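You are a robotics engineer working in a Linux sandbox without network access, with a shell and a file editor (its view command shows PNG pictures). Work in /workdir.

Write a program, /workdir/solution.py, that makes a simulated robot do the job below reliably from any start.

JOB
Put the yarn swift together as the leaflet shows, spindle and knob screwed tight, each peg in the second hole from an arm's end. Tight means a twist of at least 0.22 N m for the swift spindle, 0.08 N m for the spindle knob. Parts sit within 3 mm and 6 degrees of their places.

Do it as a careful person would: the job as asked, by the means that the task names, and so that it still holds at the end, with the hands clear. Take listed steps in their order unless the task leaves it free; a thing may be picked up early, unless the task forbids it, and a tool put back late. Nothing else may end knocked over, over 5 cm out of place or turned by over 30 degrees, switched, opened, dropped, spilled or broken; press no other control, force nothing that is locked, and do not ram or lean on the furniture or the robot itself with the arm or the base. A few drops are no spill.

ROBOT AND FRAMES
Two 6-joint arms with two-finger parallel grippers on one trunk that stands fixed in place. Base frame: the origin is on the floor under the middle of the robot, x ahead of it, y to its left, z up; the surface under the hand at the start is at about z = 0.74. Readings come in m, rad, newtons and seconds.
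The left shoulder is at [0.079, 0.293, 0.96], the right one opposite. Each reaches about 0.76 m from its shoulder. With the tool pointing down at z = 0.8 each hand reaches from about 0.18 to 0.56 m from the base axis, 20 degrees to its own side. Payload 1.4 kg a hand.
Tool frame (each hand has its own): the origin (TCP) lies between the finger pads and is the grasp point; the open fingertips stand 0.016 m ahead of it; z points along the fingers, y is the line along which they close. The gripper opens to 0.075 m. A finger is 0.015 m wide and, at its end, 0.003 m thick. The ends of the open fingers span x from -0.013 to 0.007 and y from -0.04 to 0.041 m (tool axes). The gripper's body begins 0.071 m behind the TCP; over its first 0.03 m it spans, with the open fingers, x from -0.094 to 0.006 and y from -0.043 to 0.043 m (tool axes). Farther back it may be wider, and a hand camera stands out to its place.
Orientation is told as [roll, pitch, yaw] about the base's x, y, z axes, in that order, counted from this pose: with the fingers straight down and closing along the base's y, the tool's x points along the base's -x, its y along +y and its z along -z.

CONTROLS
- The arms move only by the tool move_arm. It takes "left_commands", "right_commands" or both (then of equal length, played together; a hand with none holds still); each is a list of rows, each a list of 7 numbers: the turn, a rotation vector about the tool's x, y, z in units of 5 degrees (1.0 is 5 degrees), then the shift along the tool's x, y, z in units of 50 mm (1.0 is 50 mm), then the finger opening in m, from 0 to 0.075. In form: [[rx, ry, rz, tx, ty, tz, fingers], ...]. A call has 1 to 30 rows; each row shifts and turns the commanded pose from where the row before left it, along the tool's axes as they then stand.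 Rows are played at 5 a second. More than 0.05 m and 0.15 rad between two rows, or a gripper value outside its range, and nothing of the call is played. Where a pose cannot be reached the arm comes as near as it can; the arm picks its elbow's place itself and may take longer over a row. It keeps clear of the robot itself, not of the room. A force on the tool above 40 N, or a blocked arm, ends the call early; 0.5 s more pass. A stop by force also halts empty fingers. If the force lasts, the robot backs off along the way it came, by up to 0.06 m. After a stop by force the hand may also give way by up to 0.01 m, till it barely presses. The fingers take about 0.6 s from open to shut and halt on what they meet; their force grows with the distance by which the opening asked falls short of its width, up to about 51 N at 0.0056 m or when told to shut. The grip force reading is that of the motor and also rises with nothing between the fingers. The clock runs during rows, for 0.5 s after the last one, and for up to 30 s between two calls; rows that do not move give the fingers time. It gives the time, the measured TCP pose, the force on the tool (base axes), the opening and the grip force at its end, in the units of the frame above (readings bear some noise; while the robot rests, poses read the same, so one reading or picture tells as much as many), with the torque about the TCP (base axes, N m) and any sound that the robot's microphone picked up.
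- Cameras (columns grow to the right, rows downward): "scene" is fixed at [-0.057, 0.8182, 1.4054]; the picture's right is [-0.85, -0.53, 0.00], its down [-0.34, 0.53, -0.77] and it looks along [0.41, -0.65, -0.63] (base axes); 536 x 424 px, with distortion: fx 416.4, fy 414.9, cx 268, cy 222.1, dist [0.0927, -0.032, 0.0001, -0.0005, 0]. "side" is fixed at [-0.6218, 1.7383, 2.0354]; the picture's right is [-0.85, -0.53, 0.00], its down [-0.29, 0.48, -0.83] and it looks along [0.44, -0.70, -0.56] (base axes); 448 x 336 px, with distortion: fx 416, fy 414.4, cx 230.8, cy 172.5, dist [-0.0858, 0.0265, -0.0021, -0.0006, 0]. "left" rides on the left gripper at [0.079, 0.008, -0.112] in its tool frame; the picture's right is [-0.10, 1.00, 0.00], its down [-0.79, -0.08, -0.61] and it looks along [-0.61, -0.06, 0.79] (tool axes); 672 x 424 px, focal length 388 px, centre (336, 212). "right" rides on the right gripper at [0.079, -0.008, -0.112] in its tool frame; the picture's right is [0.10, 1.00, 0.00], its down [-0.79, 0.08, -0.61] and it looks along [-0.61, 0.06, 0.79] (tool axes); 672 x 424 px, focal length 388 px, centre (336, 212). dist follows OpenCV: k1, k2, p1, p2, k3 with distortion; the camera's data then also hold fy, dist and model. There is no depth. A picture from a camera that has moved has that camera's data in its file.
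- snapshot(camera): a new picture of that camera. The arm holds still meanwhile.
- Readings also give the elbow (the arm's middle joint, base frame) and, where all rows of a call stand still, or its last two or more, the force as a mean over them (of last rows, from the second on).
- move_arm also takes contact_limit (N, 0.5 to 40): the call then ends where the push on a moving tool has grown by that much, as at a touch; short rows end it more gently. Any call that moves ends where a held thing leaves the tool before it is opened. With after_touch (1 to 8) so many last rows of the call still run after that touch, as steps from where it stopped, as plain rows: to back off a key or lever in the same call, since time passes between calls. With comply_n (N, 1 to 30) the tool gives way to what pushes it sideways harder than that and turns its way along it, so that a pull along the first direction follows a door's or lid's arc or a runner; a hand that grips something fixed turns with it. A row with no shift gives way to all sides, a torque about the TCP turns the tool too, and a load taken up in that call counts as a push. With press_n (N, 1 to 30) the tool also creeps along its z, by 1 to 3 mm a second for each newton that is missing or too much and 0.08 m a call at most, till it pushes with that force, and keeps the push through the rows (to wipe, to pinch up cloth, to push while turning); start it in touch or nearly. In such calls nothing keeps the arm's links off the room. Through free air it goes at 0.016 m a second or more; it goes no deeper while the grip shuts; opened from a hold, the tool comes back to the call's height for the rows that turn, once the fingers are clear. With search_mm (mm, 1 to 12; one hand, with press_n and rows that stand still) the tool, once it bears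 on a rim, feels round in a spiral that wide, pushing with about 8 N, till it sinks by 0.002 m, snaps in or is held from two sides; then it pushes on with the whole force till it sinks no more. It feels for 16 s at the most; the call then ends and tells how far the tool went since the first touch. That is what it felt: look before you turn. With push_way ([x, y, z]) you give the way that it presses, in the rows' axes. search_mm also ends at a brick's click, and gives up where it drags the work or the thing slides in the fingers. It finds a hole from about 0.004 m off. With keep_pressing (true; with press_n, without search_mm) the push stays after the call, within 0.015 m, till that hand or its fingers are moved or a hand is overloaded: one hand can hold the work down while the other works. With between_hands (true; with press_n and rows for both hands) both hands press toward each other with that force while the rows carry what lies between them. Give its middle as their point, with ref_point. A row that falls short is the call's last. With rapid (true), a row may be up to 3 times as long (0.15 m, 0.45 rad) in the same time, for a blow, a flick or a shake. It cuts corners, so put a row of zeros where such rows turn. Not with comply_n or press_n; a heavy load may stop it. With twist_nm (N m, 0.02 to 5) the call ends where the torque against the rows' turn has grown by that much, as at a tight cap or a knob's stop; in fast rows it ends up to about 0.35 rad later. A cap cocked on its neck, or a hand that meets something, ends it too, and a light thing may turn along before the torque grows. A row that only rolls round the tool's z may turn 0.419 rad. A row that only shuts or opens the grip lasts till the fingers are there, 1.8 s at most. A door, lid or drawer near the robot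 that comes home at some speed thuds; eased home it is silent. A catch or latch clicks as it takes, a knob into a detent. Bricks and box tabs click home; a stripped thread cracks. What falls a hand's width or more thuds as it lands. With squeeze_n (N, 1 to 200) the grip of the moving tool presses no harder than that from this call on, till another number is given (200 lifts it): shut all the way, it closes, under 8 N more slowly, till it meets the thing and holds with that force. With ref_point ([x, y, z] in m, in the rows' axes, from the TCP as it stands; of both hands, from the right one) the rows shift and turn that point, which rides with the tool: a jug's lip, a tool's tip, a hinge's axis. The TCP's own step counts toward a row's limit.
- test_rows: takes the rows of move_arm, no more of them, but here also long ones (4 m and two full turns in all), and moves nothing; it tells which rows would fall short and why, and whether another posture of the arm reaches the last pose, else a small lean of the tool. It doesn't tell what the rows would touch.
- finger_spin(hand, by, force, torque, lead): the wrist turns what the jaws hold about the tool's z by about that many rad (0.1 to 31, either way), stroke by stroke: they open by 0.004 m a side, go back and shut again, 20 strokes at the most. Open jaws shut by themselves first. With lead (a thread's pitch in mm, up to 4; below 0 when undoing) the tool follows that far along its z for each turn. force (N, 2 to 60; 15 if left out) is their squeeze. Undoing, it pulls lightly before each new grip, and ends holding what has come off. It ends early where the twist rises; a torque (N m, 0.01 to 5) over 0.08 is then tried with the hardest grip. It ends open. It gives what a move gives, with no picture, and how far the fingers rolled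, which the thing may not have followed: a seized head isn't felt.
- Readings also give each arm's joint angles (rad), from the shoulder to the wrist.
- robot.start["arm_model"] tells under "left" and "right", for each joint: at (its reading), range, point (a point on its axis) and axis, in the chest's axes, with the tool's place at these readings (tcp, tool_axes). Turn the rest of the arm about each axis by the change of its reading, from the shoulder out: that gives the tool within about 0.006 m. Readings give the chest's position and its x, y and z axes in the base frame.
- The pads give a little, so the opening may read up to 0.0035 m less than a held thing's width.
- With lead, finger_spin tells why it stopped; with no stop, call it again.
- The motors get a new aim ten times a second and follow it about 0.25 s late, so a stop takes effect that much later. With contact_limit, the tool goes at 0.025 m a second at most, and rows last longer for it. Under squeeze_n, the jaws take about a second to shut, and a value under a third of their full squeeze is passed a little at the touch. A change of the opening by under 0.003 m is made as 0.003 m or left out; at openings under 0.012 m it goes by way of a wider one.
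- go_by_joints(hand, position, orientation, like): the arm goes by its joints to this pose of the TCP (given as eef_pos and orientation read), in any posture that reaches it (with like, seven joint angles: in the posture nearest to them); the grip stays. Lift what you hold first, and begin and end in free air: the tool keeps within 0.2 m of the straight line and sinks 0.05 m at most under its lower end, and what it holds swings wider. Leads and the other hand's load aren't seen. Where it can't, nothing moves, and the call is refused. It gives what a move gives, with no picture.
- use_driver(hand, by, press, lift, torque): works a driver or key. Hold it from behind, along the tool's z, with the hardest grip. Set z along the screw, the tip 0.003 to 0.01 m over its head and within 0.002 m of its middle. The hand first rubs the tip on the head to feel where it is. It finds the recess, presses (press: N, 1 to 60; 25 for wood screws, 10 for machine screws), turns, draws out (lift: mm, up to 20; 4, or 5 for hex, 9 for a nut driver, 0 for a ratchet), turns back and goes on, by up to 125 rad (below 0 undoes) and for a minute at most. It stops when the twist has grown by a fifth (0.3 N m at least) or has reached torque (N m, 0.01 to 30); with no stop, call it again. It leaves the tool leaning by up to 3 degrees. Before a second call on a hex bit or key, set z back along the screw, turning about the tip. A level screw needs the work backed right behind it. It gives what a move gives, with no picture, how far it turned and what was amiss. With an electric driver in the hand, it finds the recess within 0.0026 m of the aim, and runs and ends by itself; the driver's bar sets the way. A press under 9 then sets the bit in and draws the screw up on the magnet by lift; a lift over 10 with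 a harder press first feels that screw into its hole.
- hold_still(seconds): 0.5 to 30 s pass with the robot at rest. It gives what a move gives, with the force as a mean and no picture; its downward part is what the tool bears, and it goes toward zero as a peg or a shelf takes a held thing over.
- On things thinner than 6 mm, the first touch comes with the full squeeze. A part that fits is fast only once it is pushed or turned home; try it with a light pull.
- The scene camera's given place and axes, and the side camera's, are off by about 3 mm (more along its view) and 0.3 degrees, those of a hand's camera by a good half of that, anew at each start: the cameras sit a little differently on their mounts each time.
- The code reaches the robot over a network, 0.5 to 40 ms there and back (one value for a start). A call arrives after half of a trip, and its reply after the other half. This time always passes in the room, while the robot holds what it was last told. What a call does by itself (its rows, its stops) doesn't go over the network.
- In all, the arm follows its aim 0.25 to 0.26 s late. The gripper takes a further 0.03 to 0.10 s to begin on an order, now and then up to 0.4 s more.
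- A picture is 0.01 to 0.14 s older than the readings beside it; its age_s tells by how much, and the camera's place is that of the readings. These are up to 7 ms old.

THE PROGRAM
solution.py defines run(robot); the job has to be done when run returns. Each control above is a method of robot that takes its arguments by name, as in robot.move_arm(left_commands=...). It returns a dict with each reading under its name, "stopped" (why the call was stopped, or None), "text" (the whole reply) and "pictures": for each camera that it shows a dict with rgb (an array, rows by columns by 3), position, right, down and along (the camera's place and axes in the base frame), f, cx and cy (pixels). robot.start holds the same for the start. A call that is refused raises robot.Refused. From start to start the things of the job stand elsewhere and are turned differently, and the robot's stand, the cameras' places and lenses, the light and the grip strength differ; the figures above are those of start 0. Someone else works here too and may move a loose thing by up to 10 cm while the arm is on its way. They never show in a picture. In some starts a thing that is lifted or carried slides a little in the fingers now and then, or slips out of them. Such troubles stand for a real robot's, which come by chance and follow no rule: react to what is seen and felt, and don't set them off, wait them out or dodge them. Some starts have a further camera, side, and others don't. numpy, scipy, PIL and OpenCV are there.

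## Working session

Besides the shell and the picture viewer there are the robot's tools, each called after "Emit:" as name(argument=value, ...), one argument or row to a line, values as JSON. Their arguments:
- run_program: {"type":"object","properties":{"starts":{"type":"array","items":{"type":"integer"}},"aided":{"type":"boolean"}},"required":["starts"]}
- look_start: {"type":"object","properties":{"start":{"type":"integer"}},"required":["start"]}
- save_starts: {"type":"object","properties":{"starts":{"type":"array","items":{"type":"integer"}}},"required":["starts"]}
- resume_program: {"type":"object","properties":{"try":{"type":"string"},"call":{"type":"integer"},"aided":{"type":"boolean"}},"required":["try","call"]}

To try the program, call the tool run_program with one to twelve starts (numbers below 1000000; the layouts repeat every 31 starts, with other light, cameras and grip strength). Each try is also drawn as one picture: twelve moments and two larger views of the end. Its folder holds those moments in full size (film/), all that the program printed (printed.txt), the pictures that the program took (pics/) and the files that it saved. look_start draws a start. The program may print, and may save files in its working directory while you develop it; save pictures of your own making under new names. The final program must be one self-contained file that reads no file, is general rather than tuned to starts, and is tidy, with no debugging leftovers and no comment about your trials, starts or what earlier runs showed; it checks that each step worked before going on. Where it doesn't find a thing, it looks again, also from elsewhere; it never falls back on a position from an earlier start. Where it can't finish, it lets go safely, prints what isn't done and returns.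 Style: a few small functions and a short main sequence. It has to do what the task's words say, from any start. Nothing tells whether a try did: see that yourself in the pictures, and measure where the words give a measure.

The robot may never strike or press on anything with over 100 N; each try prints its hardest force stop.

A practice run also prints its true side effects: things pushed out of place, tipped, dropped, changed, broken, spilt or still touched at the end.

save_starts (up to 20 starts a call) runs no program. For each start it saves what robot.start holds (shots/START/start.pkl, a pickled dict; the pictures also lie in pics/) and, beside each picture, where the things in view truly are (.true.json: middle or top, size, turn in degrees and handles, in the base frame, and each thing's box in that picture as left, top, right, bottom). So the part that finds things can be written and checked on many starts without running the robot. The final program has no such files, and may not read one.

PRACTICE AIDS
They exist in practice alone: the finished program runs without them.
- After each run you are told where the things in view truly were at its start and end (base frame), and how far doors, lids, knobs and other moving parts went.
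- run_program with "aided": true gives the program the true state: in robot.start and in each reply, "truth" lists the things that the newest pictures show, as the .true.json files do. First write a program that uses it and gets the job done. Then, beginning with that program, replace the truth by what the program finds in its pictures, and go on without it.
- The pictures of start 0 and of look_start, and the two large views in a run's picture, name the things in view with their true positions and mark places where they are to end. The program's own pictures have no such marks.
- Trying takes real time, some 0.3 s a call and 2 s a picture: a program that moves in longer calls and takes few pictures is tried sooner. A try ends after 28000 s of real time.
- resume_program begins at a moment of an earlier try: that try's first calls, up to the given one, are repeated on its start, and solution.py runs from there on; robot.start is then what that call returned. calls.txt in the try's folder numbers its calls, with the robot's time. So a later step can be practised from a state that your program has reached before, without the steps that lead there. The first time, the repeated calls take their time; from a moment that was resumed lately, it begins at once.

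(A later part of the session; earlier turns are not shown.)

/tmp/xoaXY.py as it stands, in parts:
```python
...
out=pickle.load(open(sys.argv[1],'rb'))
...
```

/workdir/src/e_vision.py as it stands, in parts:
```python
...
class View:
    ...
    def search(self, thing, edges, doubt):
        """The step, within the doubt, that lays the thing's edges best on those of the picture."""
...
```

```bash
cd /workdir; cat > dev/pk.py <<'E'
import sys,re,glob
# compact story of a run
for d in sorted(glob.glob('/workdir/runs/%s*/'%sys.argv[1])):
    if len(sys.argv)>2 and not any(d.endswith('start%s/'%s) for s in sys.argv[2:]): continue
    print('\n##',d.split('/')[-2]); L=0; out=[]; last=None
    for l in open(d+'log.txt'):
        l=re.sub(r' +',' ',l).replace('[ ','[').replace(' ]',']').strip()
        m=re.match(r'look (\d+)',l)
        if m: L=int(m[1]); continue
        if l.startswith('>> peck'):
            m=re.match(r'>> peck (.*) (-?\d+) \[.*\] \[(.*)\]',l); z=float(m[3].split()[2])
            if m[1]!=last: out.append('\n L%d %s:'%(L,m[1])); last=m[1]
            out.append(('t' if m[2]!='0' else 'p')+('*' if z<-2.6 else ''))
        elif l.startswith(('>> sunk','>> home','>> lap')): out.append(' '+l[3:]+' ')
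        elif l.startswith(('TROUBLE','GIVE','TRUTH')): out.append('\n L%d '%L+l[:110]); last=None
        elif re.search(r'crack|thud|click|left the tool',l): out.append('\n  !! '+l[:12]+' '+' '.join(re.findall(r'[^|]*(?:crack|thud|click|left the tool)[^|]{0,30}',l[-200:]))[-90:])
        elif 'tightened' in l: out.append('\n L%d '%L+l[3:70]); last=None
    print(''.join(out))
E
python3 dev/pk.py 018
```

```text
## 018_start10
 lap1 [-1. -8.8 -6.5]  lap2 [1. 4. -21.5] 
 L23 spindle:p* sunk [-0.2 1.5 -4.7]  home [0.4 1.2 -12.3] -12.0 
 L34 spindle tightened 0.59 False off [-0.1 -0.3 3.1] tilt [-0.7 0.3] tr
 L36 spindle tightened 0.58 False off [-0.1 -0.4 2.8] tilt [-0.7 0.3] tr
 L38 TRUTH re-put lower foot [1.1 1.6 0.3] mm [-0.4 -0.1 41.7] deg
 L40 TRUTH re-put lower foot [-0.2 1.6 -0.] mm [-0. -0. -49.5] deg
 L42 TRUTH re-put lower foot [-1.9 -0.9 -0.] mm [-0. 0. -36.3] deg
 L45 spindle tightened 0.40 True off [-0.1 0.3 0.2] tilt [-0.3 0.3]
 L51 ring:pptpptpptpptpp* sunk [-0.1 -0.1 -7.6]  home [0.2 0.5 -12.7] -38.3 
 L63 lower arm:p*p*t* sunk [0. 0.3 -7.8]  home [0.2 0.2 -28.3] -28.299999999999997 
 L67 TROUBLE ua the upper arm is not where it was
 L68 TROUBLE ua the upper arm is not where it was
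 L69 TROUBLE ua the upper arm is not where it was
 L69 GIVE UP ua

## 018_start17
 lap1 [0. -6.1 -13.1] 
 L12 TRUTH re-put lower foot [-7.6 5.5 0.2] mm [-0. -0. -0.1] deg lap2 [0.3 0.1 -19.8] 
 L19 spindle:pp*tpptpptpp*t* sunk [1.1 0.4 -6.1]  home [1.3 0.2 -12.8] -12.0 
 L28 spindle tightened 0.58 False off [-0. -0.2 7.7] tilt [-0.5 0.1] tru
 L30 spindle tightened 0.58 False off [-0. -0.1 7.3] tilt [-0.5 0.2] tru
 L32 spindle tightened 0.59 False off [0. -0.3 6.5] tilt [-0.6 0.2] true
 L34 spindle tightened 0.59 False off [0.1 -0.5 6.1] tilt [-0.7 0.1] tru
 L36 spindle tightened 0.59 False off [-0. -0.4 5.6] tilt [-0.8 0.2] tru
 L38 spindle tightened 0.59 False off [0.1 -0.5 4.9] tilt [-0.8 0.1] tru
 L40 spindle tightened 0.59 False off [0. -0.6 4.] tilt [-0.8 0.1] true 
 L42 spindle tightened 0.59 False off [0.2 -0.6 3.4] tilt [-0.8 0.1] tru
 L44 spindle tightened 0.40 True off [0.2 -0.6 3.1] tilt [-0.7 0.1] true
 L46 spindle tightened 0.59 False off [0.1 -0.4 2.6] tilt [-0.7 0.] true
 L48 spindle tightened 0.26 True off [0. -0.3 2.6] tilt [-0.7 0.1] true 
 L54 ring:ppt* sunk [-1.1 0.6 -5.5]  home [-0.8 0.2 -37.] -38.3 
 L62 lower arm:pptpptpptp*ptpptpptpptpptpptpptpptppt
 L72 TROUBLE la not in
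 L72 GIVE UP not in

## 018_start18
 lap1 [-1.6 -10. -6.8]  lap2 [1.4 0.2 -10.4]  lap1 [-0.5 -11. -6.5]  lap2 [-2.7 6.3 -20.1] 
 L21 spindle:pp* sunk [-0.4 -0. -6.]  home [-0.4 0.4 -11.6] -12.0 
 L32 TRUTH re-put lower foot [-1.5 1.6 0.3] mm [-0.4 0.1 -66.8] deg
 L32 TRUTH re-put knob [-69. -59.9 0.7] mm [-0. -0. -25.] deg
 L34 spindle tightened 0.18 True off [0.3 0.1 1.2] tilt [-0. 0.4] true [
 L40 ring:pptppt* sunk [-1.3 -0.2 -13.2]  home [-0.9 -0. -37.7] -38.3 
 L48 lower arm:pptpptppt* sunk [-0.1 0.7 -7.]  home [0.2 -0.3 -28.1] -28.299999999999997 
 L57 TRUTH re-put lower arm [-0.7 1.1 0.6] mm [-0.1 -0.2 34.2] deg
 L59 upper arm:pptppt*pptpptppt* sunk [0.2 0.5 -9.3]  home [0.7 0.7 -12.4] -20.299999999999997 
 L68 TRUTH re-put lower arm [-0.5 0.5 0.5] mm [-0.1 0.8 90.] deg
 L70 TRUTH re-put upper arm [-0.6 -0.1 0.6] mm [-0.2 -0.9 -89.7] deg
 L73 knob:p* sunk [-1.2 0.5 -3.7]  home [-1.5 0.6 -3.5] -4.3 
  !! #249 374.0s  2} [0.405, 0.1642, 0.8483] F [1.4, 0.0, 2.2] M [-0.02, 0.01, 0.04] g 0.0000 44 heard: thud
 L91 knob tightened 0.58 False off [0. 0. 0.] tilt [0. 0.] true [-0.487,
 L98 peg:p* sunk [-0.5 -1. -3.8] 
 L100 TRUTH re-put lower arm [2.2 3.1 0.5] mm [-0.6 -0.3 88.7] deg home [126.1 -153.5 -9.2] -14.0 
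  !! #359 678.3s  l 1r [0.5195, 0.0778, 0.9041] F [0.0, 1.3, 0.3] M [0.05, 0.03, 0.0] g 0.0286 0 heard: thud
 L107 peg:p*
 L108 TRUTH re-put upper arm [-2.1 -0.6 -0.3] mm [-0.1 0.2 86.8] deg sunk [104.3 169.2 -6.3] 
 L111 peg:p* sunk [-4. 4.4 -4.] p* sunk [-0.2 -2.4 -6.4]  home [-0.9 -0.2 -13.4] -14.0 p* sunk [0.8 0.5 -7.9]  home [1.2 0.5 -9.1] -14.0 p* sunk [1.8 -0.6 -3.5]  home [2.3 -0.1 -13.] -14.0 

## 018_start22
 lap1 [-1.1 -8.5 -7.1]  lap2 [0.7 -0.5 -10.6]  lap1 [-1.9 -10.1 -6.7]  lap2 [0.6 3.4 -21.2] 
 L21 spindle:p*ptpptp* sunk [-0.9 0.1 -8.5]  home [-0.5 0.5 -11.4] -12.0 
 L30 spindle tightened 0.59 False off [0.1 -0.1 7.9] tilt [-0.2 0.2] tru
 L32 spindle tightened 0.59 False off [0.1 -0.1 7.3] tilt [-0.2 0.3] tru
 L34 spindle tightened 0.59 False off [0.1 -0.3 6.7] tilt [-0.2 0.4] tru
 L36 spindle tightened 0.59 False off [0.1 -0.3 6.2] tilt [-0.2 0.4] tru
 L38 spindle tightened 0.59 False off [0.2 -0.4 5.7] tilt [-0.3 0.4] tru
 L40 spindle tightened 0.54 True off [0.3 -0.5 5.] tilt [-0.2 0.4] true 
 L42 spindle tightened 0.59 False off [0.3 -0.6 4.4] tilt [-0.2 0.3] tru
 L44 spindle tightened 0.59 False off [0.4 -0.6 3.8] tilt [-0.2 0.3] tru
 L46 spindle tightened 0.59 False off [0.4 -0.5 3.] tilt [-0.2 0.3] true
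 L48 spindle tightened 0.37 True off [0.4 -0.6 2.5] tilt [-0.1 0.2] true
 L54 ring:pptpptpptpptp* sunk [0.5 0.1 -12.7]  home [2.1 0.4 -39.5] -38.3 
 L66 lower arm:pp*tpptpptp* sunk [1.2 0.5 -6.1]  home [1.4 0.3 -12.1] -28.299999999999997 
 L76 upper arm:p*p* sunk [0.8 -0.1 -4.2]  home [0.3 0.4 -20.2] -20.299999999999997 
 L84 knob:pptpptp sunk [-3.2 -0.6 -1.8] p* sunk [-0.4 0.3 -2.8]  home [-0.2 0.3 -2.9] -4.3 
 L95 TRUTH re-put upper arm [-0.3 -0.1 0.8] mm [-0.9 0.3 -31.7] deg
 L95 TRUTH re-put lower arm [-0.3 -0. 0.3] mm [-0.6 1.2 58.9] deg
  !! #325 468.0s  4, 0.2573, 0.8532] F [1.7, -0.5, 3.5] M [-0.03, -0.02, 0.04] g 0.0000 46 heard: thud, thud
 L97 TRUTH re-put upper arm [-0.2 0.7 -0.3] mm [0.3 -1.4 -75.6] deg
 L97 TRUTH re-put lower arm [-0.3 0.4 -0.1] mm [-0.1 -0. -16.7] deg
 L99 TRUTH re-put upper arm [1.6 -0.4 0.2] mm [0.1 -0. 16.1] deg
 L115 peg:p*p* sunk [-1.8 2.2 -6.1]  home [2.5 0.7 -16.9] -14.0 
 L123 TRUTH re-put lower arm [1.4 2. 0.2] mm [0.1 0.2 -18.2] deg
 L124 peg:p*
 L125 TRUTH re-put lower arm [2.4 1.4 0.1] mm [0. 0.1 -13.2] deg sunk [-14.3 31.5 -6.9] 
 L128 peg:p*
 L129 TRUTH re-put lower arm [2.7 0.4 0.] mm [-0.1 -0. -7.8] deg sunk [-3.8 18.1 -4.1] 
 L131 TRUTH re-put lower arm [2.2 -0.1 0.1] mm [0.1 -0. -5.5] deg
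 L133 peg:p* sunk [-1.3 -0.4 -6.6] 
 L135 TRUTH re-put lower arm [0.4 -0.4 1.1] mm [0.1 -0. -9.5] deg home [8.2 14.6 -11.6] -14.0 
  !! #468 796.2s  [0.4114, 0.3985, 0.9024] F [-1.4, -0.2, 0.3] M [0.01, -0.04, -0.02] g 0.0285 0 heard: thud
 L142 peg:p* sunk [-3.1 -0.2 -11.2]  home [-2.5 -1.1 -13.2] -14.0 p* sunk [-1.3 1.8 -7.9]  home [-0.3 1.8 -12.1] -14.0 

## 018_start3
 lap1 [-0.2 -8. -12.] 
 L12 TRUTH re-put lower foot [5.4 -3. 0.1] mm [-0. 0. -0.1] deg lap2 [0.3 0.7 -20.2] 
 L19 spindle:ppt* sunk [0.8 0.2 -9.7]  home [0.8 0.1 -9.6] -12.0 
 L26 spindle tightened 0.60 False off [-0. -0.3 7.8] tilt [-0.3 0.2] tru
 L28 spindle tightened 0.24 True off [0.2 -0.5 7.9] tilt [-0.4 0.2] true
 L30 spindle tightened 0.59 True off [0.1 -0.7 7.4] tilt [-0.5 0.2] true
 L32 spindle tightened 0.44 True off [0.2 -0.7 7.3] tilt [-0.5 0.2] true
 L34 spindle tightened 0.52 True off [0.1 -0.8 7.2] tilt [-0.5 0.2] true
 L36 spindle tightened 0.51 True off [0.2 -0.8 7.1] tilt [-0.5 0.2] true
 L38 spindle tightened 0.60 False off [0. -0.9 6.3] tilt [-0.5 0.2] true
 L40 spindle tightened 0.27 True off [0.2 -0.9 6.2] tilt [-0.5 0.3] true
 L42 spindle tightened 0.58 False off [0.1 -0.7 5.4] tilt [-0.4 0.3] tru
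 L44 spindle tightened 0.59 False off [0.1 -0.7 4.5] tilt [-0.4 0.2] tru
 L46 spindle tightened 0.15 True off [0.2 -0.7 4.] tilt [-0.4 0.2] true 
 L48 spindle tightened 0.59 False off [0.2 -0.5 3.7] tilt [-0.4 0.2] tru
 L50 spindle tightened 0.24 True off [0.2 -0.5 3.1] tilt [-0.3 0.2] true
 L52 spindle tightened 0.30 True off [-0. -0.5 3.1] tilt [-0.4 0.1] true
 L54 spindle tightened 0.59 False off [0.1 -0.6 2.4] tilt [-0.4 0.1] tru
 L56 spindle tightened 0.28 True off [0.1 -0.5 2.2] tilt [-0.3 0.1] true
 L62 ring:p* sunk [-0.6 -0.1 -5.7]  home [0.1 -0.2 -11.2] -38.3 
 L70 lower arm:pp* sunk [0.2 0.7 -7.5]  home [0.4 -0.1 -27.6] -28.299999999999997 
 L78 upper arm:ppt*p*p* sunk [0.1 -1.3 -0.4] ppt* sunk [1.3 0.3 -5.5]  home [1.4 0.5 -18.5] -20.299999999999997 
 L85 TROUBLE knob_on the knob is not where it was
 L86 TROUBLE knob_on the knob is not where it was
 L91 knob:pptpp* sunk [0.1 0.1 -0.9] p* sunk [0.7 -1.3 -2.4]  home [3.3 -0.9 -2.5] -4.3 
 L99 TRUTH re-put upper arm [-1.6 0.7 1.3] mm [-2. -0.7 89.3] deg
 L102 TRUTH re-put lower arm [-2.4 1.7 -0.3] mm [-0. 0.1 -9.7] deg
 L112 TRUTH re-put lower foot [-1.2 1.2 0.4] mm [-0.5 0.1 2.5] deg
 L120 peg:p* sunk [-1.3 -0.1 -11.3]  home [-1.9 -0.1 -18.5] -14.0 
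 L127 TROUBLE peg2 the left arm was stopped: stopped in row 5 (left hand): the arm was blocked; the commanded pose i
  !! #471 824.9s  [0.5521, 0.1897, 0.9168] F [-0.7, 0.0, -0.2] M [0.0, -0.02, -0.02] g 0.0286 0 heard: thud 
 L128 TRUTH re-put peg [-1.4 -70.5 -33.5] mm [-1.8 8.2 23.9] deg
 L133 TRUTH re-put lower arm [-3.5 -3.1 -0.4] mm [0.1 -0.5 -33.] deg
 L135 peg:p* sunk [1.5 -0.6 -8.6]  home [2.5 -1.9 -16.] -14.0 p* sunk [-0.1 0.1 -8.]  home [0.1 1.4 -17.8] -14.0 ppt*ppt*ppt*ppt*
 L154 TRUTH re-put lower arm [-0.8 1.6 -0.3] mm [0.3 0.3 -10.1] deg sunk [-26.2 5. -15.9] 
 L157 peg:p*
 L158 TRUTH re-put lower arm [-0.5 1.6 -0.] mm [0.9 0.9 -4.4] deg sunk [-14.7 -5.8 -5.8] 
 L161 peg:pptppt
 L162 TROUBLE peg0 the right arm was stopped: it fell short

## 018_start5
 lap1 [0.2 -5.7 -6.1] 
 L12 TRUTH re-put lower foot [-8.3 5.3 0.1] mm [0. 0.1 -0.2] deg lap2 [1.1 -0.2 -19.3] 
 L19 spindle:pptppt* sunk [1.7 -0.5 -6.9]  home [1.7 -1. -12.4] -12.0 
 L27 spindle tightened 0.58 False off [0.2 -0.2 7.] tilt [-0.3 0.3] true
 L30 spindle tightened 0.58 False off [0.2 -0.4 5.7] tilt [-0.4 0.3] tru
 L32 spindle tightened 0.59 False off [0.1 -0.4 4.9] tilt [-0.4 0.3] tru
 L34 spindle tightened 0.58 False off [0.3 -0.5 4.] tilt [-0.4 0.3] true
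 L36 spindle tightened 0.58 False off [0.2 -0.5 3.2] tilt [-0.4 0.2] tru
 L38 spindle tightened 0.59 False off [0.2 -0.5 2.7] tilt [-0.5 0.2] tru
 L40 spindle tightened 0.59 False off [0.2 -0.4 2.1] tilt [-0.4 0.2] tru
 L42 spindle tightened 0.58 False off [0.2 -0.4 1.6] tilt [-0.4 0.1] tru
 L43 TRUTH re-put lower foot [-0.4 1.1 0.1] mm [-0.4 -0. 63.4] deg
 L43 TRUTH re-put ring [81.3 152.1 -0.1] mm [0. 0. -57.] deg
 L45 TRUTH re-put lower foot [1.8 3.9 -0.] mm [-0. -0. -27.7] deg
 L46 spindle tightened 0.52 False off [0.3 -0.1 0.9] tilt [-0.2 0.1] tru
 L47 TRUTH re-put lower foot [1.5 2. 0.] mm [-0.1 0. -50.] deg
 L50 TRUTH re-put ring [37. 20. 0.] mm [0. 0. 14.] deg
 L51 spindle tightened 0.03 True off [0.2 -0.4 1.1] tilt [-0.2 0.3] true
 L56 TRUTH re-put block [-20.9 -9.7 -0.] mm [0. 0. 20.3] deg
 L56 TRUTH re-put peg [-20.4 0.2 0.2] mm [0. -0. 20.] deg
 L56 TRUTH re-put knob [-134.7 205.9 0.7] mm [0. -0. 90.] deg
 L56 TRUTH re-put peg [-4.2 10.2 0.] mm [-0. 0. 20.] deg
 L58 ring:p* sunk [-0.4 0.1 -5.6]  home [-0. -0.1 -12.2] -38.3 
 L66 lower arm:p*p*t* sunk [-0. 0.5 -7.1]  home [0.3 0.2 -28.2] -28.299999999999997 
 L70 TRUTH re-put peg [5.5 -6.6 -0.1] mm [0. -0. 20.] deg
 L70 TRUTH re-put peg [-12. -15.1 -0.] mm [0. -0. 20.] deg
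 L74 TRUTH re-put lower arm [-31.9 -17.9 24.5] mm [-0. 0. -89.2] deg
 L74 TRUTH re-put lower foot [38.5 93.1 7.1] mm [0. 0. -6.9] deg
 L76 TRUTH re-put lower arm [-26.5 -16.7 -0.2] mm [-0. -0. -58.] deg
 L77 TROUBLE ua the left arm was stopped: it fell short
 L78 TRUTH re-put upper arm [-4.6 -6. -73.3] mm [11.3 -11.5 1.] deg
 L79 TROUBLE ua no plan for the upper arm
 L79 GIVE UP no plan for the upper arm

## 018_start7
 lap1 [-2.2 -10.4 -6.9]  lap2 [-2.4 4.6 -20.8] 
 L20 TROUBLE spindle_in the spindle is not where it was
 L21 TROUBLE spindle_in the spindle is not where it was
 L22 TROUBLE spindle_in the spindle is not where it was
 L22 GIVE UP spindle_in

## 018_start9
 lap1 [-0.5 -7.2 -6.7] 
 L12 TRUTH re-put lower foot [7.1 0.7 -0.1] mm [-0. 0. -0.4] deg lap2 [0. 0. -20.5] 
 L24 spindle:ppt* sunk [1.4 -1.2 -6.6]  home [0.1 -1.2 -12.3] -12.0 
 L31 spindle tightened 0.58 False off [0.1 0. 7.8] tilt [-0.4 0.1] true 
 L36 spindle tightened 0.59 False off [0.2 -0.4 2.7] tilt [-0.5 0.] true
 L38 spindle tightened 0.59 False off [0.2 -0.4 2.3] tilt [-0.5 0.] true
 L40 spindle tightened 0.59 False off [0.4 -0.4 1.5] tilt [-0.5 0.] true
 L42 TRUTH re-put lower foot [-0.5 2.1 0.4] mm [-0.3 0. -15.7] deg
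 L43 spindle tightened 0.51 False off [0.4 -0.5 1.4] tilt [-0.5 0.2] tru
 L45 spindle tightened 0.52 False off [0.2 -0.3 1.2] tilt [-0.5 0.2]
 L50 spindle tightened 0.37 True off [0.7 -0. 0.6] tilt [-0.5 0.3]
 L56 ring:ppt* sunk [-1.2 -0.2 -4.8]  home [-0.1 0.3 -11.9] -38.3 
 L64 lower arm:pp*tppt* sunk [0.6 0.8 -6.5]  home [0.7 0.2 -28.] -28.299999999999997 
 L72 upper arm:p* sunk [0.8 -0.2 -4.7]  home [0.3 -0.1 -20.1] -20.299999999999997 
 L75 TROUBLE knob_on no plan for the knob
 L75 GIVE UP no plan for the knob
```

```bash
cd /workdir; ls; wc -l src/*.py; cat src/a_geom.py src/b_shapes.py
```

```text
__pycache__
bak
dev
exp
m.png
m1.png
m2.png
pics
runs
shots
solution.py
src
src_old
start0
tools_lay.py
   87 src/a_geom.py
  154 src/b_shapes.py
  101 src/c_belief.py
   60 src/d_kin.py
  179 src/e_vision.py
  149 src/f_hand.py
   48 src/g_bench.py
  210 src/h_plan.py
  314 src/i_steps.py
 1302 total
"""Assembles the yarn swift: feet, spindle, ring, arms, knob and pegs, in the leaflet's order.

The joints read some degrees off, so every grasp and every fit is aimed by the hand's own camera:
models of the parts are fitted to the edges in its picture, and the hand moves by what they show.
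"""
import functools
import itertools
from typing import NamedTuple

import cv2
import numpy as np
from scipy.linalg import block_diag, eigh
from scipy.spatial import ConvexHull
from scipy.spatial.transform import Rotation

# ---------------------------------------------------------------- poses

X, Y, Z = np.eye(3)
DOWN = np.diag([-1.0, 1.0, -1.0])
TABLE = 0.74


def unit(v):
    v = np.asarray(v, float)
    return v / np.maximum(np.linalg.norm(v, axis=-1, keepdims=True), 1e-12)


def rot(v):
    return cv2.Rodrigues(np.asarray(v, float))[0]


def rotvec(R):
    return Rotation.from_matrix(R[:3, :3]).as_rotvec()


def pose(p=(0, 0, 0), R=np.eye(3)):
    T = np.eye(4)
    T[:3, :3], T[:3, 3] = R, p
    return T


def inv(T):
    return pose(-T[:3, :3].T @ T[:3, 3], T[:3, :3].T)


def apply(T, points):
    return np.asarray(points) @ T[:3, :3].T + T[:3, 3]


def moved(T, shift=(0, 0, 0), turn=(0, 0, 0), about=None):
    """T turned about a point (its own origin unless given) and shifted, both in base axes."""
    about = T[:3, 3] if about is None else about
    R = rot(turn)
    return pose(about + R @ (T[:3, 3] - about) + shift, R @ T[:3, :3])


def raised(T, height):
    return pose(T[:3, 3] + Z * height, T[:3, :3])


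def gap(A, B):
    """The shift and turn that take pose A to pose B."""
    return np.r_[B[:3, 3] - A[:3, 3], rotvec(B[:3, :3] @ A[:3, :3].T)]


def between(A, B, share):
    d = gap(A, B) * share
    return moved(A, d[:3], d[3:])


def heading(v):
    return np.arctan2(v[1], v[0])


def wrap(angle, period=2 * np.pi):
    return (angle + period / 2) % period - period / 2


def swing(a, b):
    """The shortest turn that takes direction a to direction b."""
    axis = np.cross(a, b)
    return unit(axis) * np.arctan2(np.linalg.norm(axis), np.dot(a, b))


def norm(v):
    return float(np.linalg.norm(v))


# ---------------------------------------------------------------- shapes of the parts

SMOOTH, SHARP, HOLE = range(3)


class Shape:
    """Sampled edges for fitting to pictures, and convex pieces for hiding and for clearance."""

    def __init__(self, margin=0.0007):
        self.edges = np.zeros((0, 16))
        self.hulls = []
        self.radius, self.margin = 0.0, margin

    def edge(self, a, b, face1, face2, kind, rounding=0.0, roughness=0.0):
        a, b = np.asarray(a, float), np.asarray(b, float)
        count = int(norm(b - a) / 0.00201) + 1
        points = a + np.outer((np.arange(count) + 0.5) / count, b - a)
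        rest = np.r_[unit(b - a), face1, face2, kind, norm(b - a) / count, rounding, roughness]
        self.edges = np.vstack([self.edges, np.c_[points, np.tile(rest, (count, 1))]])

    def hull(self, corners):
        corners = np.asarray(corners, float)
        planes = np.unique(ConvexHull(corners).equations.round(5), axis=0)
        self.hulls.append((planes, corners))
        self.radius = max(self.radius, np.linalg.norm(corners, axis=1).max())
        return self

    def skin(self):
        """Points all over the surface, about a centimetre apart."""
        points = []
        for _, corners in self.hulls:
            for face in corners[ConvexHull(corners).simplices]:
                n = int(np.ptp(face, axis=0).max() / 0.008) + 1
                points += [np.array([i, j, n - i - j]) @ face / n for i in range(n + 1) for j in range(n + 1 - i)]
        points = np.array(points)[np.unique(np.round(np.divide(points, 0.011)), axis=0, return_index=True)[1]]
        return np.vstack([points] + [corners for _, corners in self.hulls])

    def contains(self, points):
        return any((points @ planes[:, :3].T + planes[:, 3] < 0).all(1).any() for planes, _ in self.hulls)

    def box(self, low, high):
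        return self.hull(list(itertools.product(*zip(low, high))))

    def prism(self, outline, half):
        """An outline in x and z, counter-clockwise, drawn out along y. Its long edges and its corners are rounded."""
        corners = np.array([(x, 0, z) for x, z in outline], float)
        faces = unit(np.cross(Y, np.roll(corners, -1, 0) - corners))
        for i, (a, b) in enumerate(zip(corners, np.roll(corners, -1, 0))):
            rounding = 0.0007 if abs(b[0] - a[0]) > 0.05 else 0.0017 if abs(a[0]) > 0.05 else 0
            for side in (-Y, Y):
                self.edge(a + side * half, b + side * half, faces[i], side, SHARP, rounding)
            self.edge(a - Y * half, a + Y * half, faces[i - 1], faces[i], SHARP)
        return self

    def lathe(self, profile, flutes=0.0, sides=36):
        """A turned body: (radius, z) from its foot to its top. Its wide part may have flutes that deep."""
        profile = np.array([(0, profile[0][1]), *profile, (0, profile[-1][1])], float)
        slopes = unit(np.diff(profile, axis=0)) @ [[0, -1], [1, 0]]
        step = 2 * np.pi / sides

        def turned(v, k):
            return np.array([v[0] * np.cos(k * step), v[0] * np.sin(k * step), v[1]])

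        for i in range(1, len(profile) - 1):
            kind = SHARP if slopes[i - 1] @ slopes[i] < 0.8 else SMOOTH
            a, b = profile[i], profile[i + 1]
            rough = flutes / 2 * (a[0] > 0.01)
            for k in range(sides):
                self.edge(turned(a - [rough, 0], k), turned(a - [rough, 0], k + 1), turned(slopes[i - 1], k + 0.5),
                          turned(slopes[i], k + 0.5), kind, roughness=rough)
                if b[1] > a[1]:
                    self.edge(turned(a, k), turned(b, k), turned(slopes[i], k - 0.5), turned(slopes[i], k + 0.5), SMOOTH,
                              roughness=rough / 2)
            if b[1] > a[1]:
                self.hull([turned(v, k) for v in (a, b) for k in range(0, sides, 3)])
        return self

    def hole(self, x, y, z, radius, up):
        ring = [np.array([x + radius * np.cos(a), y + radius * np.sin(a), z]) for a in np.linspace(0, 2 * np.pi, 17)]
        for a, b in zip(ring, ring[1:]):
            self.edge(a, b, Z * up, unit((a + b) / 2 - [x, y, z]), HOLE)
        return self


def bar(length, width, height, notch_up, floor, pads, holes):
    """A bar with a half-lap notch whose floor is at that z. It stands on pads."""
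    l, w, h, n = length / 2, width / 2, height / 2, width / 2 + 0.00035
    low = pads + 0.001 - h
    if notch_up:
        outline = [(-l, low), (l, low), (l, h), (n, h), (n, floor), (-n, floor), (-n, h), (-l, h)]
    else:
        outline = [(-l, low), (-n, low), (-n, floor), (n, floor), (n, low), (l, low), (l, h), (-l, h)]
    shape = Shape().prism(outline, w).box((-l, -w, low), (-n, w, h)).box((n, -w, low), (l, w, h))
    shape.box((-l, -w, low if notch_up else floor), (l, w, floor if notch_up else h))
    for x, radius in holes:
        shape.hole(x, 0, floor if notch_up and x == 0 else h, radius, 1)
    return shape


ARM_HOLES = [(x, 0.004) for x in (0, -0.18, -0.14, -0.1, 0.1, 0.14, 0.18)]
LOWER_FOOT = bar(0.28, 0.044, 0.024, True, 0.0015, 0.003, [(0, 0.00675)])
UPPER_FOOT = bar(0.28, 0.044, 0.024, False, 0.0015, 0.003, [(0, 0.00435)])
LOWER_ARM = bar(0.4, 0.032, 0.016, True, 0, 0, ARM_HOLES)
UPPER_ARM = bar(0.4, 0.032, 0.016, False, 0, 0, ARM_HOLES)
RING = Shape().lathe([(0.0147, -0.005), (0.0152, 0.005)]).hole(0, 0, 0.005, 0.004, 1)
KNOB = Shape().lathe([(0.0151, -0.0115), (0.0151, 0.007), (0.0122, 0.0113)], 0.001)
SPINDLE = Shape().lathe([(0.003, -0.045), (0.0039, -0.044), (0.0039, -0.025), (0.017, -0.025), (0.017, 0.0012),
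                         (0.0143, 0.0067), (0.0039, 0.0067), (0.0039, 0.0436), (0.0027, 0.045)], 0.0012)
PEG = Shape().lathe([(0.003, -0.049), (0.00375, -0.048), (0.00375, -0.035), (0.0078, -0.035), (0.0078, -0.0313),
                     (0.006, -0.023), (0.006, 0.025), (0.0078, 0.033), (0.0078, 0.0475), (0.006, 0.049)])
BLOCK = Shape().prism([(-0.095, -0.014), (0.095, -0.014), (0.095, 0.015), (-0.095, 0.015)], 0.055)
BLOCK.box((-0.095, -0.055, -0.015), (0.095, 0.055, 0.015))
STAND = Shape(0.004).box((-0.09, -0.432, 0.8), (0.164, 0.432, 0.85)).box((-0.09, -0.04, 0.8), (-0.01, 0.04, 1.5))
STAND.box((0.01, 0.25, 0.8), (0.11, 0.35, 1.0)).box((0.01, -0.35, 0.8), (0.11, -0.25, 1.0))
LEAFLET = Shape(0.008)
for edge in np.linspace(0, 0.9, 10):
    LEAFLET.hull([(x, y, z) for y in (-0.212, 0.212) for k in (edge, edge + 0.1)
                  for x, z in ((0.1365 * k - 0.0965, 0.265 * k), (0.1365 * k - 0.085, 0))])

FINGER = [(x, y, 0.0165) for x in (-0.004, 0.007) for y in (0, 0.002)] + [(0.008, 0.007, -0.015), (-0.022, 0.006, -0.015),
                                                                          (-0.022, 0, -0.015), (0.008, 0, -0.015)]
KNUCKLE = FINGER[4:] + [(x, y, z) for x in (-0.055, 0.009) for y in (0, 0.023) for z in (-0.055, -0.072)]


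@functools.cache
def gripper(millimetres):
    """A hand at this opening, in its tool frame: body, motor, wrist, camera and fingers."""
    shape = Shape(0.002).box((-0.099, -0.043, -0.101), (0.008, 0.043, -0.064))
    shape.box((-0.08, -0.035, -0.27), (-0.008, 0.035, -0.1)).box((-0.01, -0.015, -0.17), (0.066, 0.015, -0.125))
    shape.box((0.064, -0.024, -0.142), (0.107, 0.024, -0.113))
    for side in (-1, 1):
        for piece in (FINGER, KNUCKLE):
            shape.hull((np.array(piece) + Y * millimetres / 2000) * [1, side, 1])
    return shape


FINGER_OUTLINE = [  # mm, in the left hand's tool frame, fully open
    (8.9, -38.3, 9.0, 8.8, -42.8, -15.2), (9.0, -44.0, -19.0, 8.6, -59.6, -54.9), (8.6, -60.1, -57.4, 8.8, -60.0, -62.4),
    (-43.2, -36.3, -44.0, -6.0, -36.0, 9.0), (-2.1, -37.0, 13.6, 4.5, -37.1, 14.0), (7.5, -36.9, 12.0, 7.5, -38.4, 12.3),
    (8.7, 43.6, -14.1, 8.8, 39.6, 8.0), (8.7, 57.3, -47.8, 8.9, 44.8, -18.5), (8.9, 59.1, -71.2, 8.7, 59.2, -56.0),
    (-8.1, 37.6, 13.7, -39.2, 38.5, -28.8), (1.8, 38.5, 18.3, -4.9, 38.3, 17.5), (7.7, 39.4, 12.0, 7.7, 38.0, 12.2),
    (8.5, 25.0, -65.5, 8.8, 7.3, -65.6)]


def finger_outline(sign):
    """The open fingers as the hand's own camera sees them; the right hand is the left one's mirror image."""
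    shape, mirror = Shape(), np.array([1, sign, 1])
    for a, b in np.reshape(FINGER_OUTLINE, (-1, 2, 3)) / 1000:
        sight = unit(np.array([0.079, 0.008, -0.112]) - a)
        out = unit(np.cross(b - a, sight))
        shape.edge(a * mirror, b * mirror, unit(out + sight) * mirror, unit(out - sight) * mirror, SMOOTH)
    return shape
```

```bash
cd /workdir; cat src/c_belief.py src/d_kin.py src/f_hand.py
```

```text
# ---------------------------------------------------------------- where things are believed to be

class Thing:
    """Something with a pose. It stands in the room, or it rides on a carrier: a hand or another part."""

    def __init__(self, name, shape=None, local=np.eye(4), carrier=None):
        self.name, self.shape, self.local, self.carrier = name, shape, local, carrier
        self.slot = None

    @property
    def T(self):
        return self.carrier.T @ self.local if self.carrier else self.local

    @property
    def p(self):
        return self.T[:3, 3]

    def nudge(self, step):
        self.local = moved(self.local, step[:3], step[3:])

    def own_slope(self):
        return both(self.carrier.T if self.carrier else np.eye(3))


ROOM = Thing("room")


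def both(T):
    """T's axes, for a shift and a turn together."""
    return np.kron(np.eye(2), T[:3, :3])


def lever(arm):
    """Carries a small shift and turn over to a point at that arm."""
    return np.block([[np.eye(3), np.cross(arm, np.eye(3))], [np.zeros((3, 3)), np.eye(3)]])


class Belief:
    """One Kalman filter for the errors of the arms, the cameras and the parts."""

    def __init__(self):
        self.P, self.members = np.zeros((0, 0)), []

    def enter(self, thing, spread):
        thing.slot = slice(len(self.P), len(self.P) + len(spread))
        self.P = block_diag(self.P, np.diag(np.square(spread)))
        self.members.append(thing)
        return thing

    def slope(self, thing, other=None):
        """How the thing's pose, as seen from the other, follows the estimated numbers."""
        H = lever(thing.p - thing.carrier.p) @ self.slope(thing.carrier) if thing.carrier else np.zeros((6, len(self.P)))
        if thing.slot:
            H[:, thing.slot] += thing.own_slope()
        return H - lever(thing.p - other.p) @ self.slope(other) if other else H

    def doubt(self, thing, other):
        G = self.slope(thing, other)
        return G @ self.P @ G.T

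    def loosen(self, thing, spread, keep=1.0):
        """Add doubt about the thing's pose on its carrier, keeping that share of what was known."""
        self.P[thing.slot] *= keep
        self.P[:, thing.slot] *= keep
        self.P[thing.slot, thing.slot] += np.diag(np.square(spread))

    def put(self, thing, local, spread, carrier=None):
        thing.local, thing.carrier = local, carrier
        self.loosen(thing, spread, keep=0.0)

    def hand_over(self, thing, carrier):
        """From now on the thing rides on this carrier, or on none."""
        base, F = carrier or ROOM, np.eye(len(self.P))
        F[thing.slot] = both(base.T).T @ self.slope(thing, base)
        self.P = F @ self.P @ F.T
        thing.local, thing.carrier = inv(base.T) @ thing.T, carrier

    def surprise(self, thing, other, T, information):
        """How unlikely it is that the thing is found at T: the square of that many standard deviations."""
        step = gap(thing.T, T)
        return step @ np.linalg.solve(np.eye(6) + information @ self.doubt(thing, other), information @ step)

    def observe(self, thing, other, T, information):
        """Take in that the thing is at T, as seen from the other."""
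        S = self.doubt(thing, other)
        step = S @ np.linalg.solve(np.eye(6) + information @ S, information @ gap(thing.T, T))
        wanted = inv(other.T) @ moved(thing.T, step[:3], step[3:])
        for _ in range(3):
            G = self.slope(thing, other)
            S = G @ self.P @ G.T + 1e-10 * np.eye(6)
            step = self.P @ G.T @ np.linalg.solve(S, gap(thing.T, other.T @ wanted))
            for member in self.members:
                member.nudge(step[member.slot])
        self.P -= self.P @ G.T @ np.linalg.solve(np.eye(6) + information @ S, information) @ G @ self.P
        self.P = (self.P + self.P.T) / 2

    def pin(self, thing, other, local, spread):
        """Take in that the thing has this pose on the other, within a spread along the other's axes."""
        self.observe(thing, other, other.T @ local, both(other.T) @ np.diag(1 / np.square(spread)) @ both(other.T).T)


# ---------------------------------------------------------------- kinematics

LIMITS = np.array([[-2.583, 3.019], [-1.536, 2.059], [0.34, 3.054], [-1.536, 1.536], [0.035, 3.107], [-2.059, 2.059]])
UPPER, FORE, BEND, WRIST = 0.264, 0.2523, 0.2403, 0.0739
WRIST_TO_TCP = np.array([0.044, 0, 0.1664])
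STIFFNESS = np.array([80, 80, 80, 10, 10, 10])


def shoulder(sign):
    return np.array([0.06, 0.3 * sign, 0.96])


def forward(sign, q):
    """The tool's pose and the places of shoulder, elbow and the two wrist joints. sign is 1 for the left arm."""
    out = np.array([np.cos(q[0]), -sign * np.sin(q[0]), 0])

    def leaning(angle):
        return out * np.sin(angle) + Z * np.cos(angle)

    pitch = q[1] + q[2] + q[3]
    joints = shoulder(sign) + np.cumsum([0.02 * out, UPPER * leaning(q[1]), FORE * leaning(q[1] + q[2] - BEND),
                                         WRIST * leaning(pitch)], axis=0)
    ahead = leaning(pitch - np.pi / 2)
    R = np.column_stack([-ahead, np.cross(Z, out), leaning(pitch)])
    R = rot(ahead * sign * (q[4] - np.pi / 2)) @ R @ rot(-Z * sign * q[5])
    return pose(joints[3] + R @ WRIST_TO_TCP, R), joints


def inverse(sign, T):
    """The joint angles for one tool pose or a stack of them; not a number where it is too far."""
    R = T[..., :3, :3]
    x, y, z = np.moveaxis(T[..., :3, 3] - R @ WRIST_TO_TCP - shoulder(sign), -1, 0)
    turn = np.arctan2(y, x)
    c, s = np.cos(turn), np.sin(turn)
    pitch = np.arctan2(R[..., 0, 2] * c + R[..., 1, 2] * s, R[..., 2, 2]) % (2 * np.pi)
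    lean = np.arcsin(np.clip(R[..., 1, 2] * c - R[..., 0, 2] * s, -1, 1))
    ahead = np.stack([-c * np.cos(pitch), -s * np.cos(pitch), np.sin(pitch)], -1)
    roll = np.arctan2((ahead * R[..., 1]).sum(-1), -(ahead * R[..., 0]).sum(-1))
    r, h = np.hypot(x, y) - 0.02 - WRIST * np.sin(pitch), z - WRIST * np.cos(pitch)
    fold = (r * r + h * h - UPPER ** 2 - FORE ** 2) / (2 * UPPER * FORE)
    elbow = np.arccos(np.where(np.abs(fold) > 1, np.nan, fold))
    lift = np.arctan2(r, h) - np.arctan2(FORE * np.sin(elbow), UPPER + FORE * fold)
    return np.stack([-sign * turn, lift, elbow + BEND, pitch - lift - elbow - BEND, np.pi / 2 + sign * lean, -sign * roll], -1)


def sprung(sign, T, wrench):
    """The joints are springs: this is the command under which the tool, held at T, exerts that force and torque."""
    q = inverse(sign, T)
    if np.isnan(q).any():
        return T
    T = forward(sign, q)[0]
    slopes = np.array([gap(T, forward(sign, q + step)[0]) / 1e-5 for step in 1e-5 * np.eye(6)])
    return forward(sign, q + slopes @ wrench / STIFFNESS)[0]


def slack(q):
    """How far the joints are from their nearest end, in rad."""
    return np.nan_to_num(np.minimum(q - LIMITS[:, 0], LIMITS[:, 1] - q).min(-1), nan=-1.0)


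# ---------------------------------------------------------------- hands

OPEN = 0.075
ARM_ERRORS = [0.03] * 5 + [0.07] + [0.03] * 4 + [0.006] * 3 + [0.012] * 2 + [0.005] * 3
WOBBLE = [0.0006] * 3 + [0.0026] * 3


class Arm(Thing):
    """The tool's pose by its reading, with the joints' offsets and sag and the errors of the base and the tool."""

    def __init__(self, sign):
        super().__init__("arm", local=np.zeros(len(ARM_ERRORS)))
        self.sign, self.read, self.cache = sign, None, None

    def true(self, read, errors=None):
        e = self.local if errors is None else errors
        q = inverse(self.sign, read)
        if np.isnan(q).any():
            return read
        T, joints = forward(self.sign, q)
        out = np.array([np.cos(q[0]), -self.sign * np.sin(q[0]), 0])
        load = np.r_[(joints[:3] - T[:3, 3]) @ out, (joints[3] - T[:3, 3]) @ np.cross(Z, out)]
        T = forward(self.sign, q + e[:6] + np.r_[0, e[6:10] * load, 0])[0] @ pose(e[15:])
        return moved(T, e[10:13], np.r_[e[13:15], 0], shoulder(self.sign))

    def note(self, read):
        self.read, self.cache = read, {}

    @property
    def T(self):
        if "T" not in self.cache:
            self.cache["T"] = self.true(self.read)
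        return self.cache["T"]

    def nudge(self, step):
        self.local = self.local + step
        self.cache.pop("T", None)

    def own_slope(self):
        if "slope" not in self.cache:
            steps = self.local + 1e-5 * np.eye(len(self.local))
            self.cache["slope"] = np.column_stack([gap(self.T, self.true(self.read, e)) / 1e-5 for e in steps])
        return self.cache["slope"]


def line(A, B, stride, turn=0.14):
    """The poses of the rows that lead straight from A to B."""
    d = gap(A, B)
    count = int(np.ceil(max(norm(d[:3]) / stride, norm(d[3:]) / min(turn, 9 * stride), 1e-3)))
    return [between(A, B, (i + 1) / count) for i in range(count)]


class Trouble(Exception):
    """A step did not go as planned."""


class Hand(Thing):
    """A gripper with its camera. It is told true poses, and works out the readings that go with them."""

    def __init__(self, robot, side, belief):
        self.robot, self.belief, self.sign = robot, belief, 1 if side == "left" else -1
        self.arm = belief.enter(Arm(self.sign), ARM_ERRORS)
        super().__init__(side, carrier=self.arm)
        belief.enter(self, WOBBLE)
        self.grip, self.held = OPEN, None
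        self.note(robot.start)
        self.command, self.lag = self.arm.read, np.zeros(6)
        mount = inv(self.arm.read) @ stated_pose(robot.start["pictures"][side])
        self.camera = belief.enter(Thing("camera", local=mount, carrier=self), [0.002] * 3 + [0.003] * 3)

    def note(self, reply):
        R = Rotation.from_euler("xyz", reply[self.name + "_orientation"]).as_matrix() @ DOWN
        read = pose(reply[self.name + "_eef_pos"], R)
        if self.arm.read is not None:
            keep = np.exp(-norm(gap(self.arm.read, read) * [8, 8, 8, 2, 2, 2]) - 0.02)
            self.local = between(np.eye(4), self.local, keep)
            self.belief.loosen(self, np.multiply(WOBBLE, np.sqrt(1 - keep ** 2)), keep)
            self.belief.loosen(self.arm, np.multiply(ARM_ERRORS, 0.02 * np.sqrt(1 - keep)))
        self.arm.note(read)
        self.reply, self.force = reply, np.array(reply[self.name + "_contact_force"])
        self.opening = reply[self.name + "_opening"]
        self.shape = gripper(round(self.opening * 500) * 2)

    def picture(self):
        return View(self.robot.snapshot(camera=self.name)["pictures"][self.name], self.camera)

    def reading(self, T):
        """The reading at which the tool truly is at T."""
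        read = T
        for _ in range(4):
            d = gap(self.arm.true(read) @ self.local, T)
            read = moved(read, d[:3], d[3:])
        return read

    def pushing(self, T, force, point):
        """The command under which the tool, held at T, pushes with that force at that point."""
        return sprung(self.sign, self.reading(T), np.r_[force, np.cross(point - T[:3, 3], force)])

    def joints(self, poses):
        """The joint readings, roughly, for true poses of the tool."""
        return inverse(self.sign, poses) - self.arm.local[:6]

    def play(self, path, grip=None, **options):
        """Set the fingers if a grip is given; then go through these readings, one a row, commanding ahead by the lag."""
        aims = [self.command]
        if grip is not None:
            self.grip, aims = grip, aims * 2
        for T in path:
            aims += line(aims[-1], moved(T, self.lag[:3], self.lag[3:]), 0.049, 0.44 if "rapid" in options else 0.14)
        for first in range(0, len(aims) - 1, 30):
            part = aims[first:first + 31]
            steps = [inv(A) @ B for A, B in zip(part, part[1:])]
            rows = [[*map(float, np.r_[np.degrees(rotvec(d)) / 5, d[:3, 3] / 0.05]), self.grip] for d in steps]
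            self.note(self.robot.move_arm(**{self.name + "_commands": rows}, **options))
            self.command = part[-1]
            stopped = self.reply["stopped"]
            if stopped or norm(gap(self.command, self.arm.read)[:3]) > 0.06:
                self.rest()
                raise Trouble(f"the {self.name} arm was stopped: {stopped or 'it fell short'}")

    def rest(self):
        """Take the load off the arm: its command becomes the pose that it has."""
        here = {"position": "_eef_pos", "orientation": "_orientation", "like": "_joint angles"}
        self.command, self.lag = self.arm.read, np.zeros(6)
        self.note(self.robot.go_by_joints(hand=self.name, **{key: self.reply[self.name + v] for key, v in here.items()}))

    def trim(self):
        """Make up, from now on, for what friction and load keep the tool behind its command in free air."""
        self.lag = gap(self.arm.read, self.command)

    def go(self, *poses, stride=0.02):
        path = [self.arm.read]
        for T in poses:
            path += line(path[-1], self.reading(T), stride)
        self.play(path[1:])

    def settle(self, T, within, tries=3):
        """Go to T in free air, and correct till it is that near."""
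        for _ in range(tries):
            d = gap(self.T, T)
            if max(norm(d[:2]), abs(d[2]) / 2, norm(d[3:]) / 12) < within:
                break
            self.trim()
            self.go(T)

    def fingers(self, opening):
        self.grip = float(np.clip(opening, 0, OPEN))
        self.play([self.arm.read])
```

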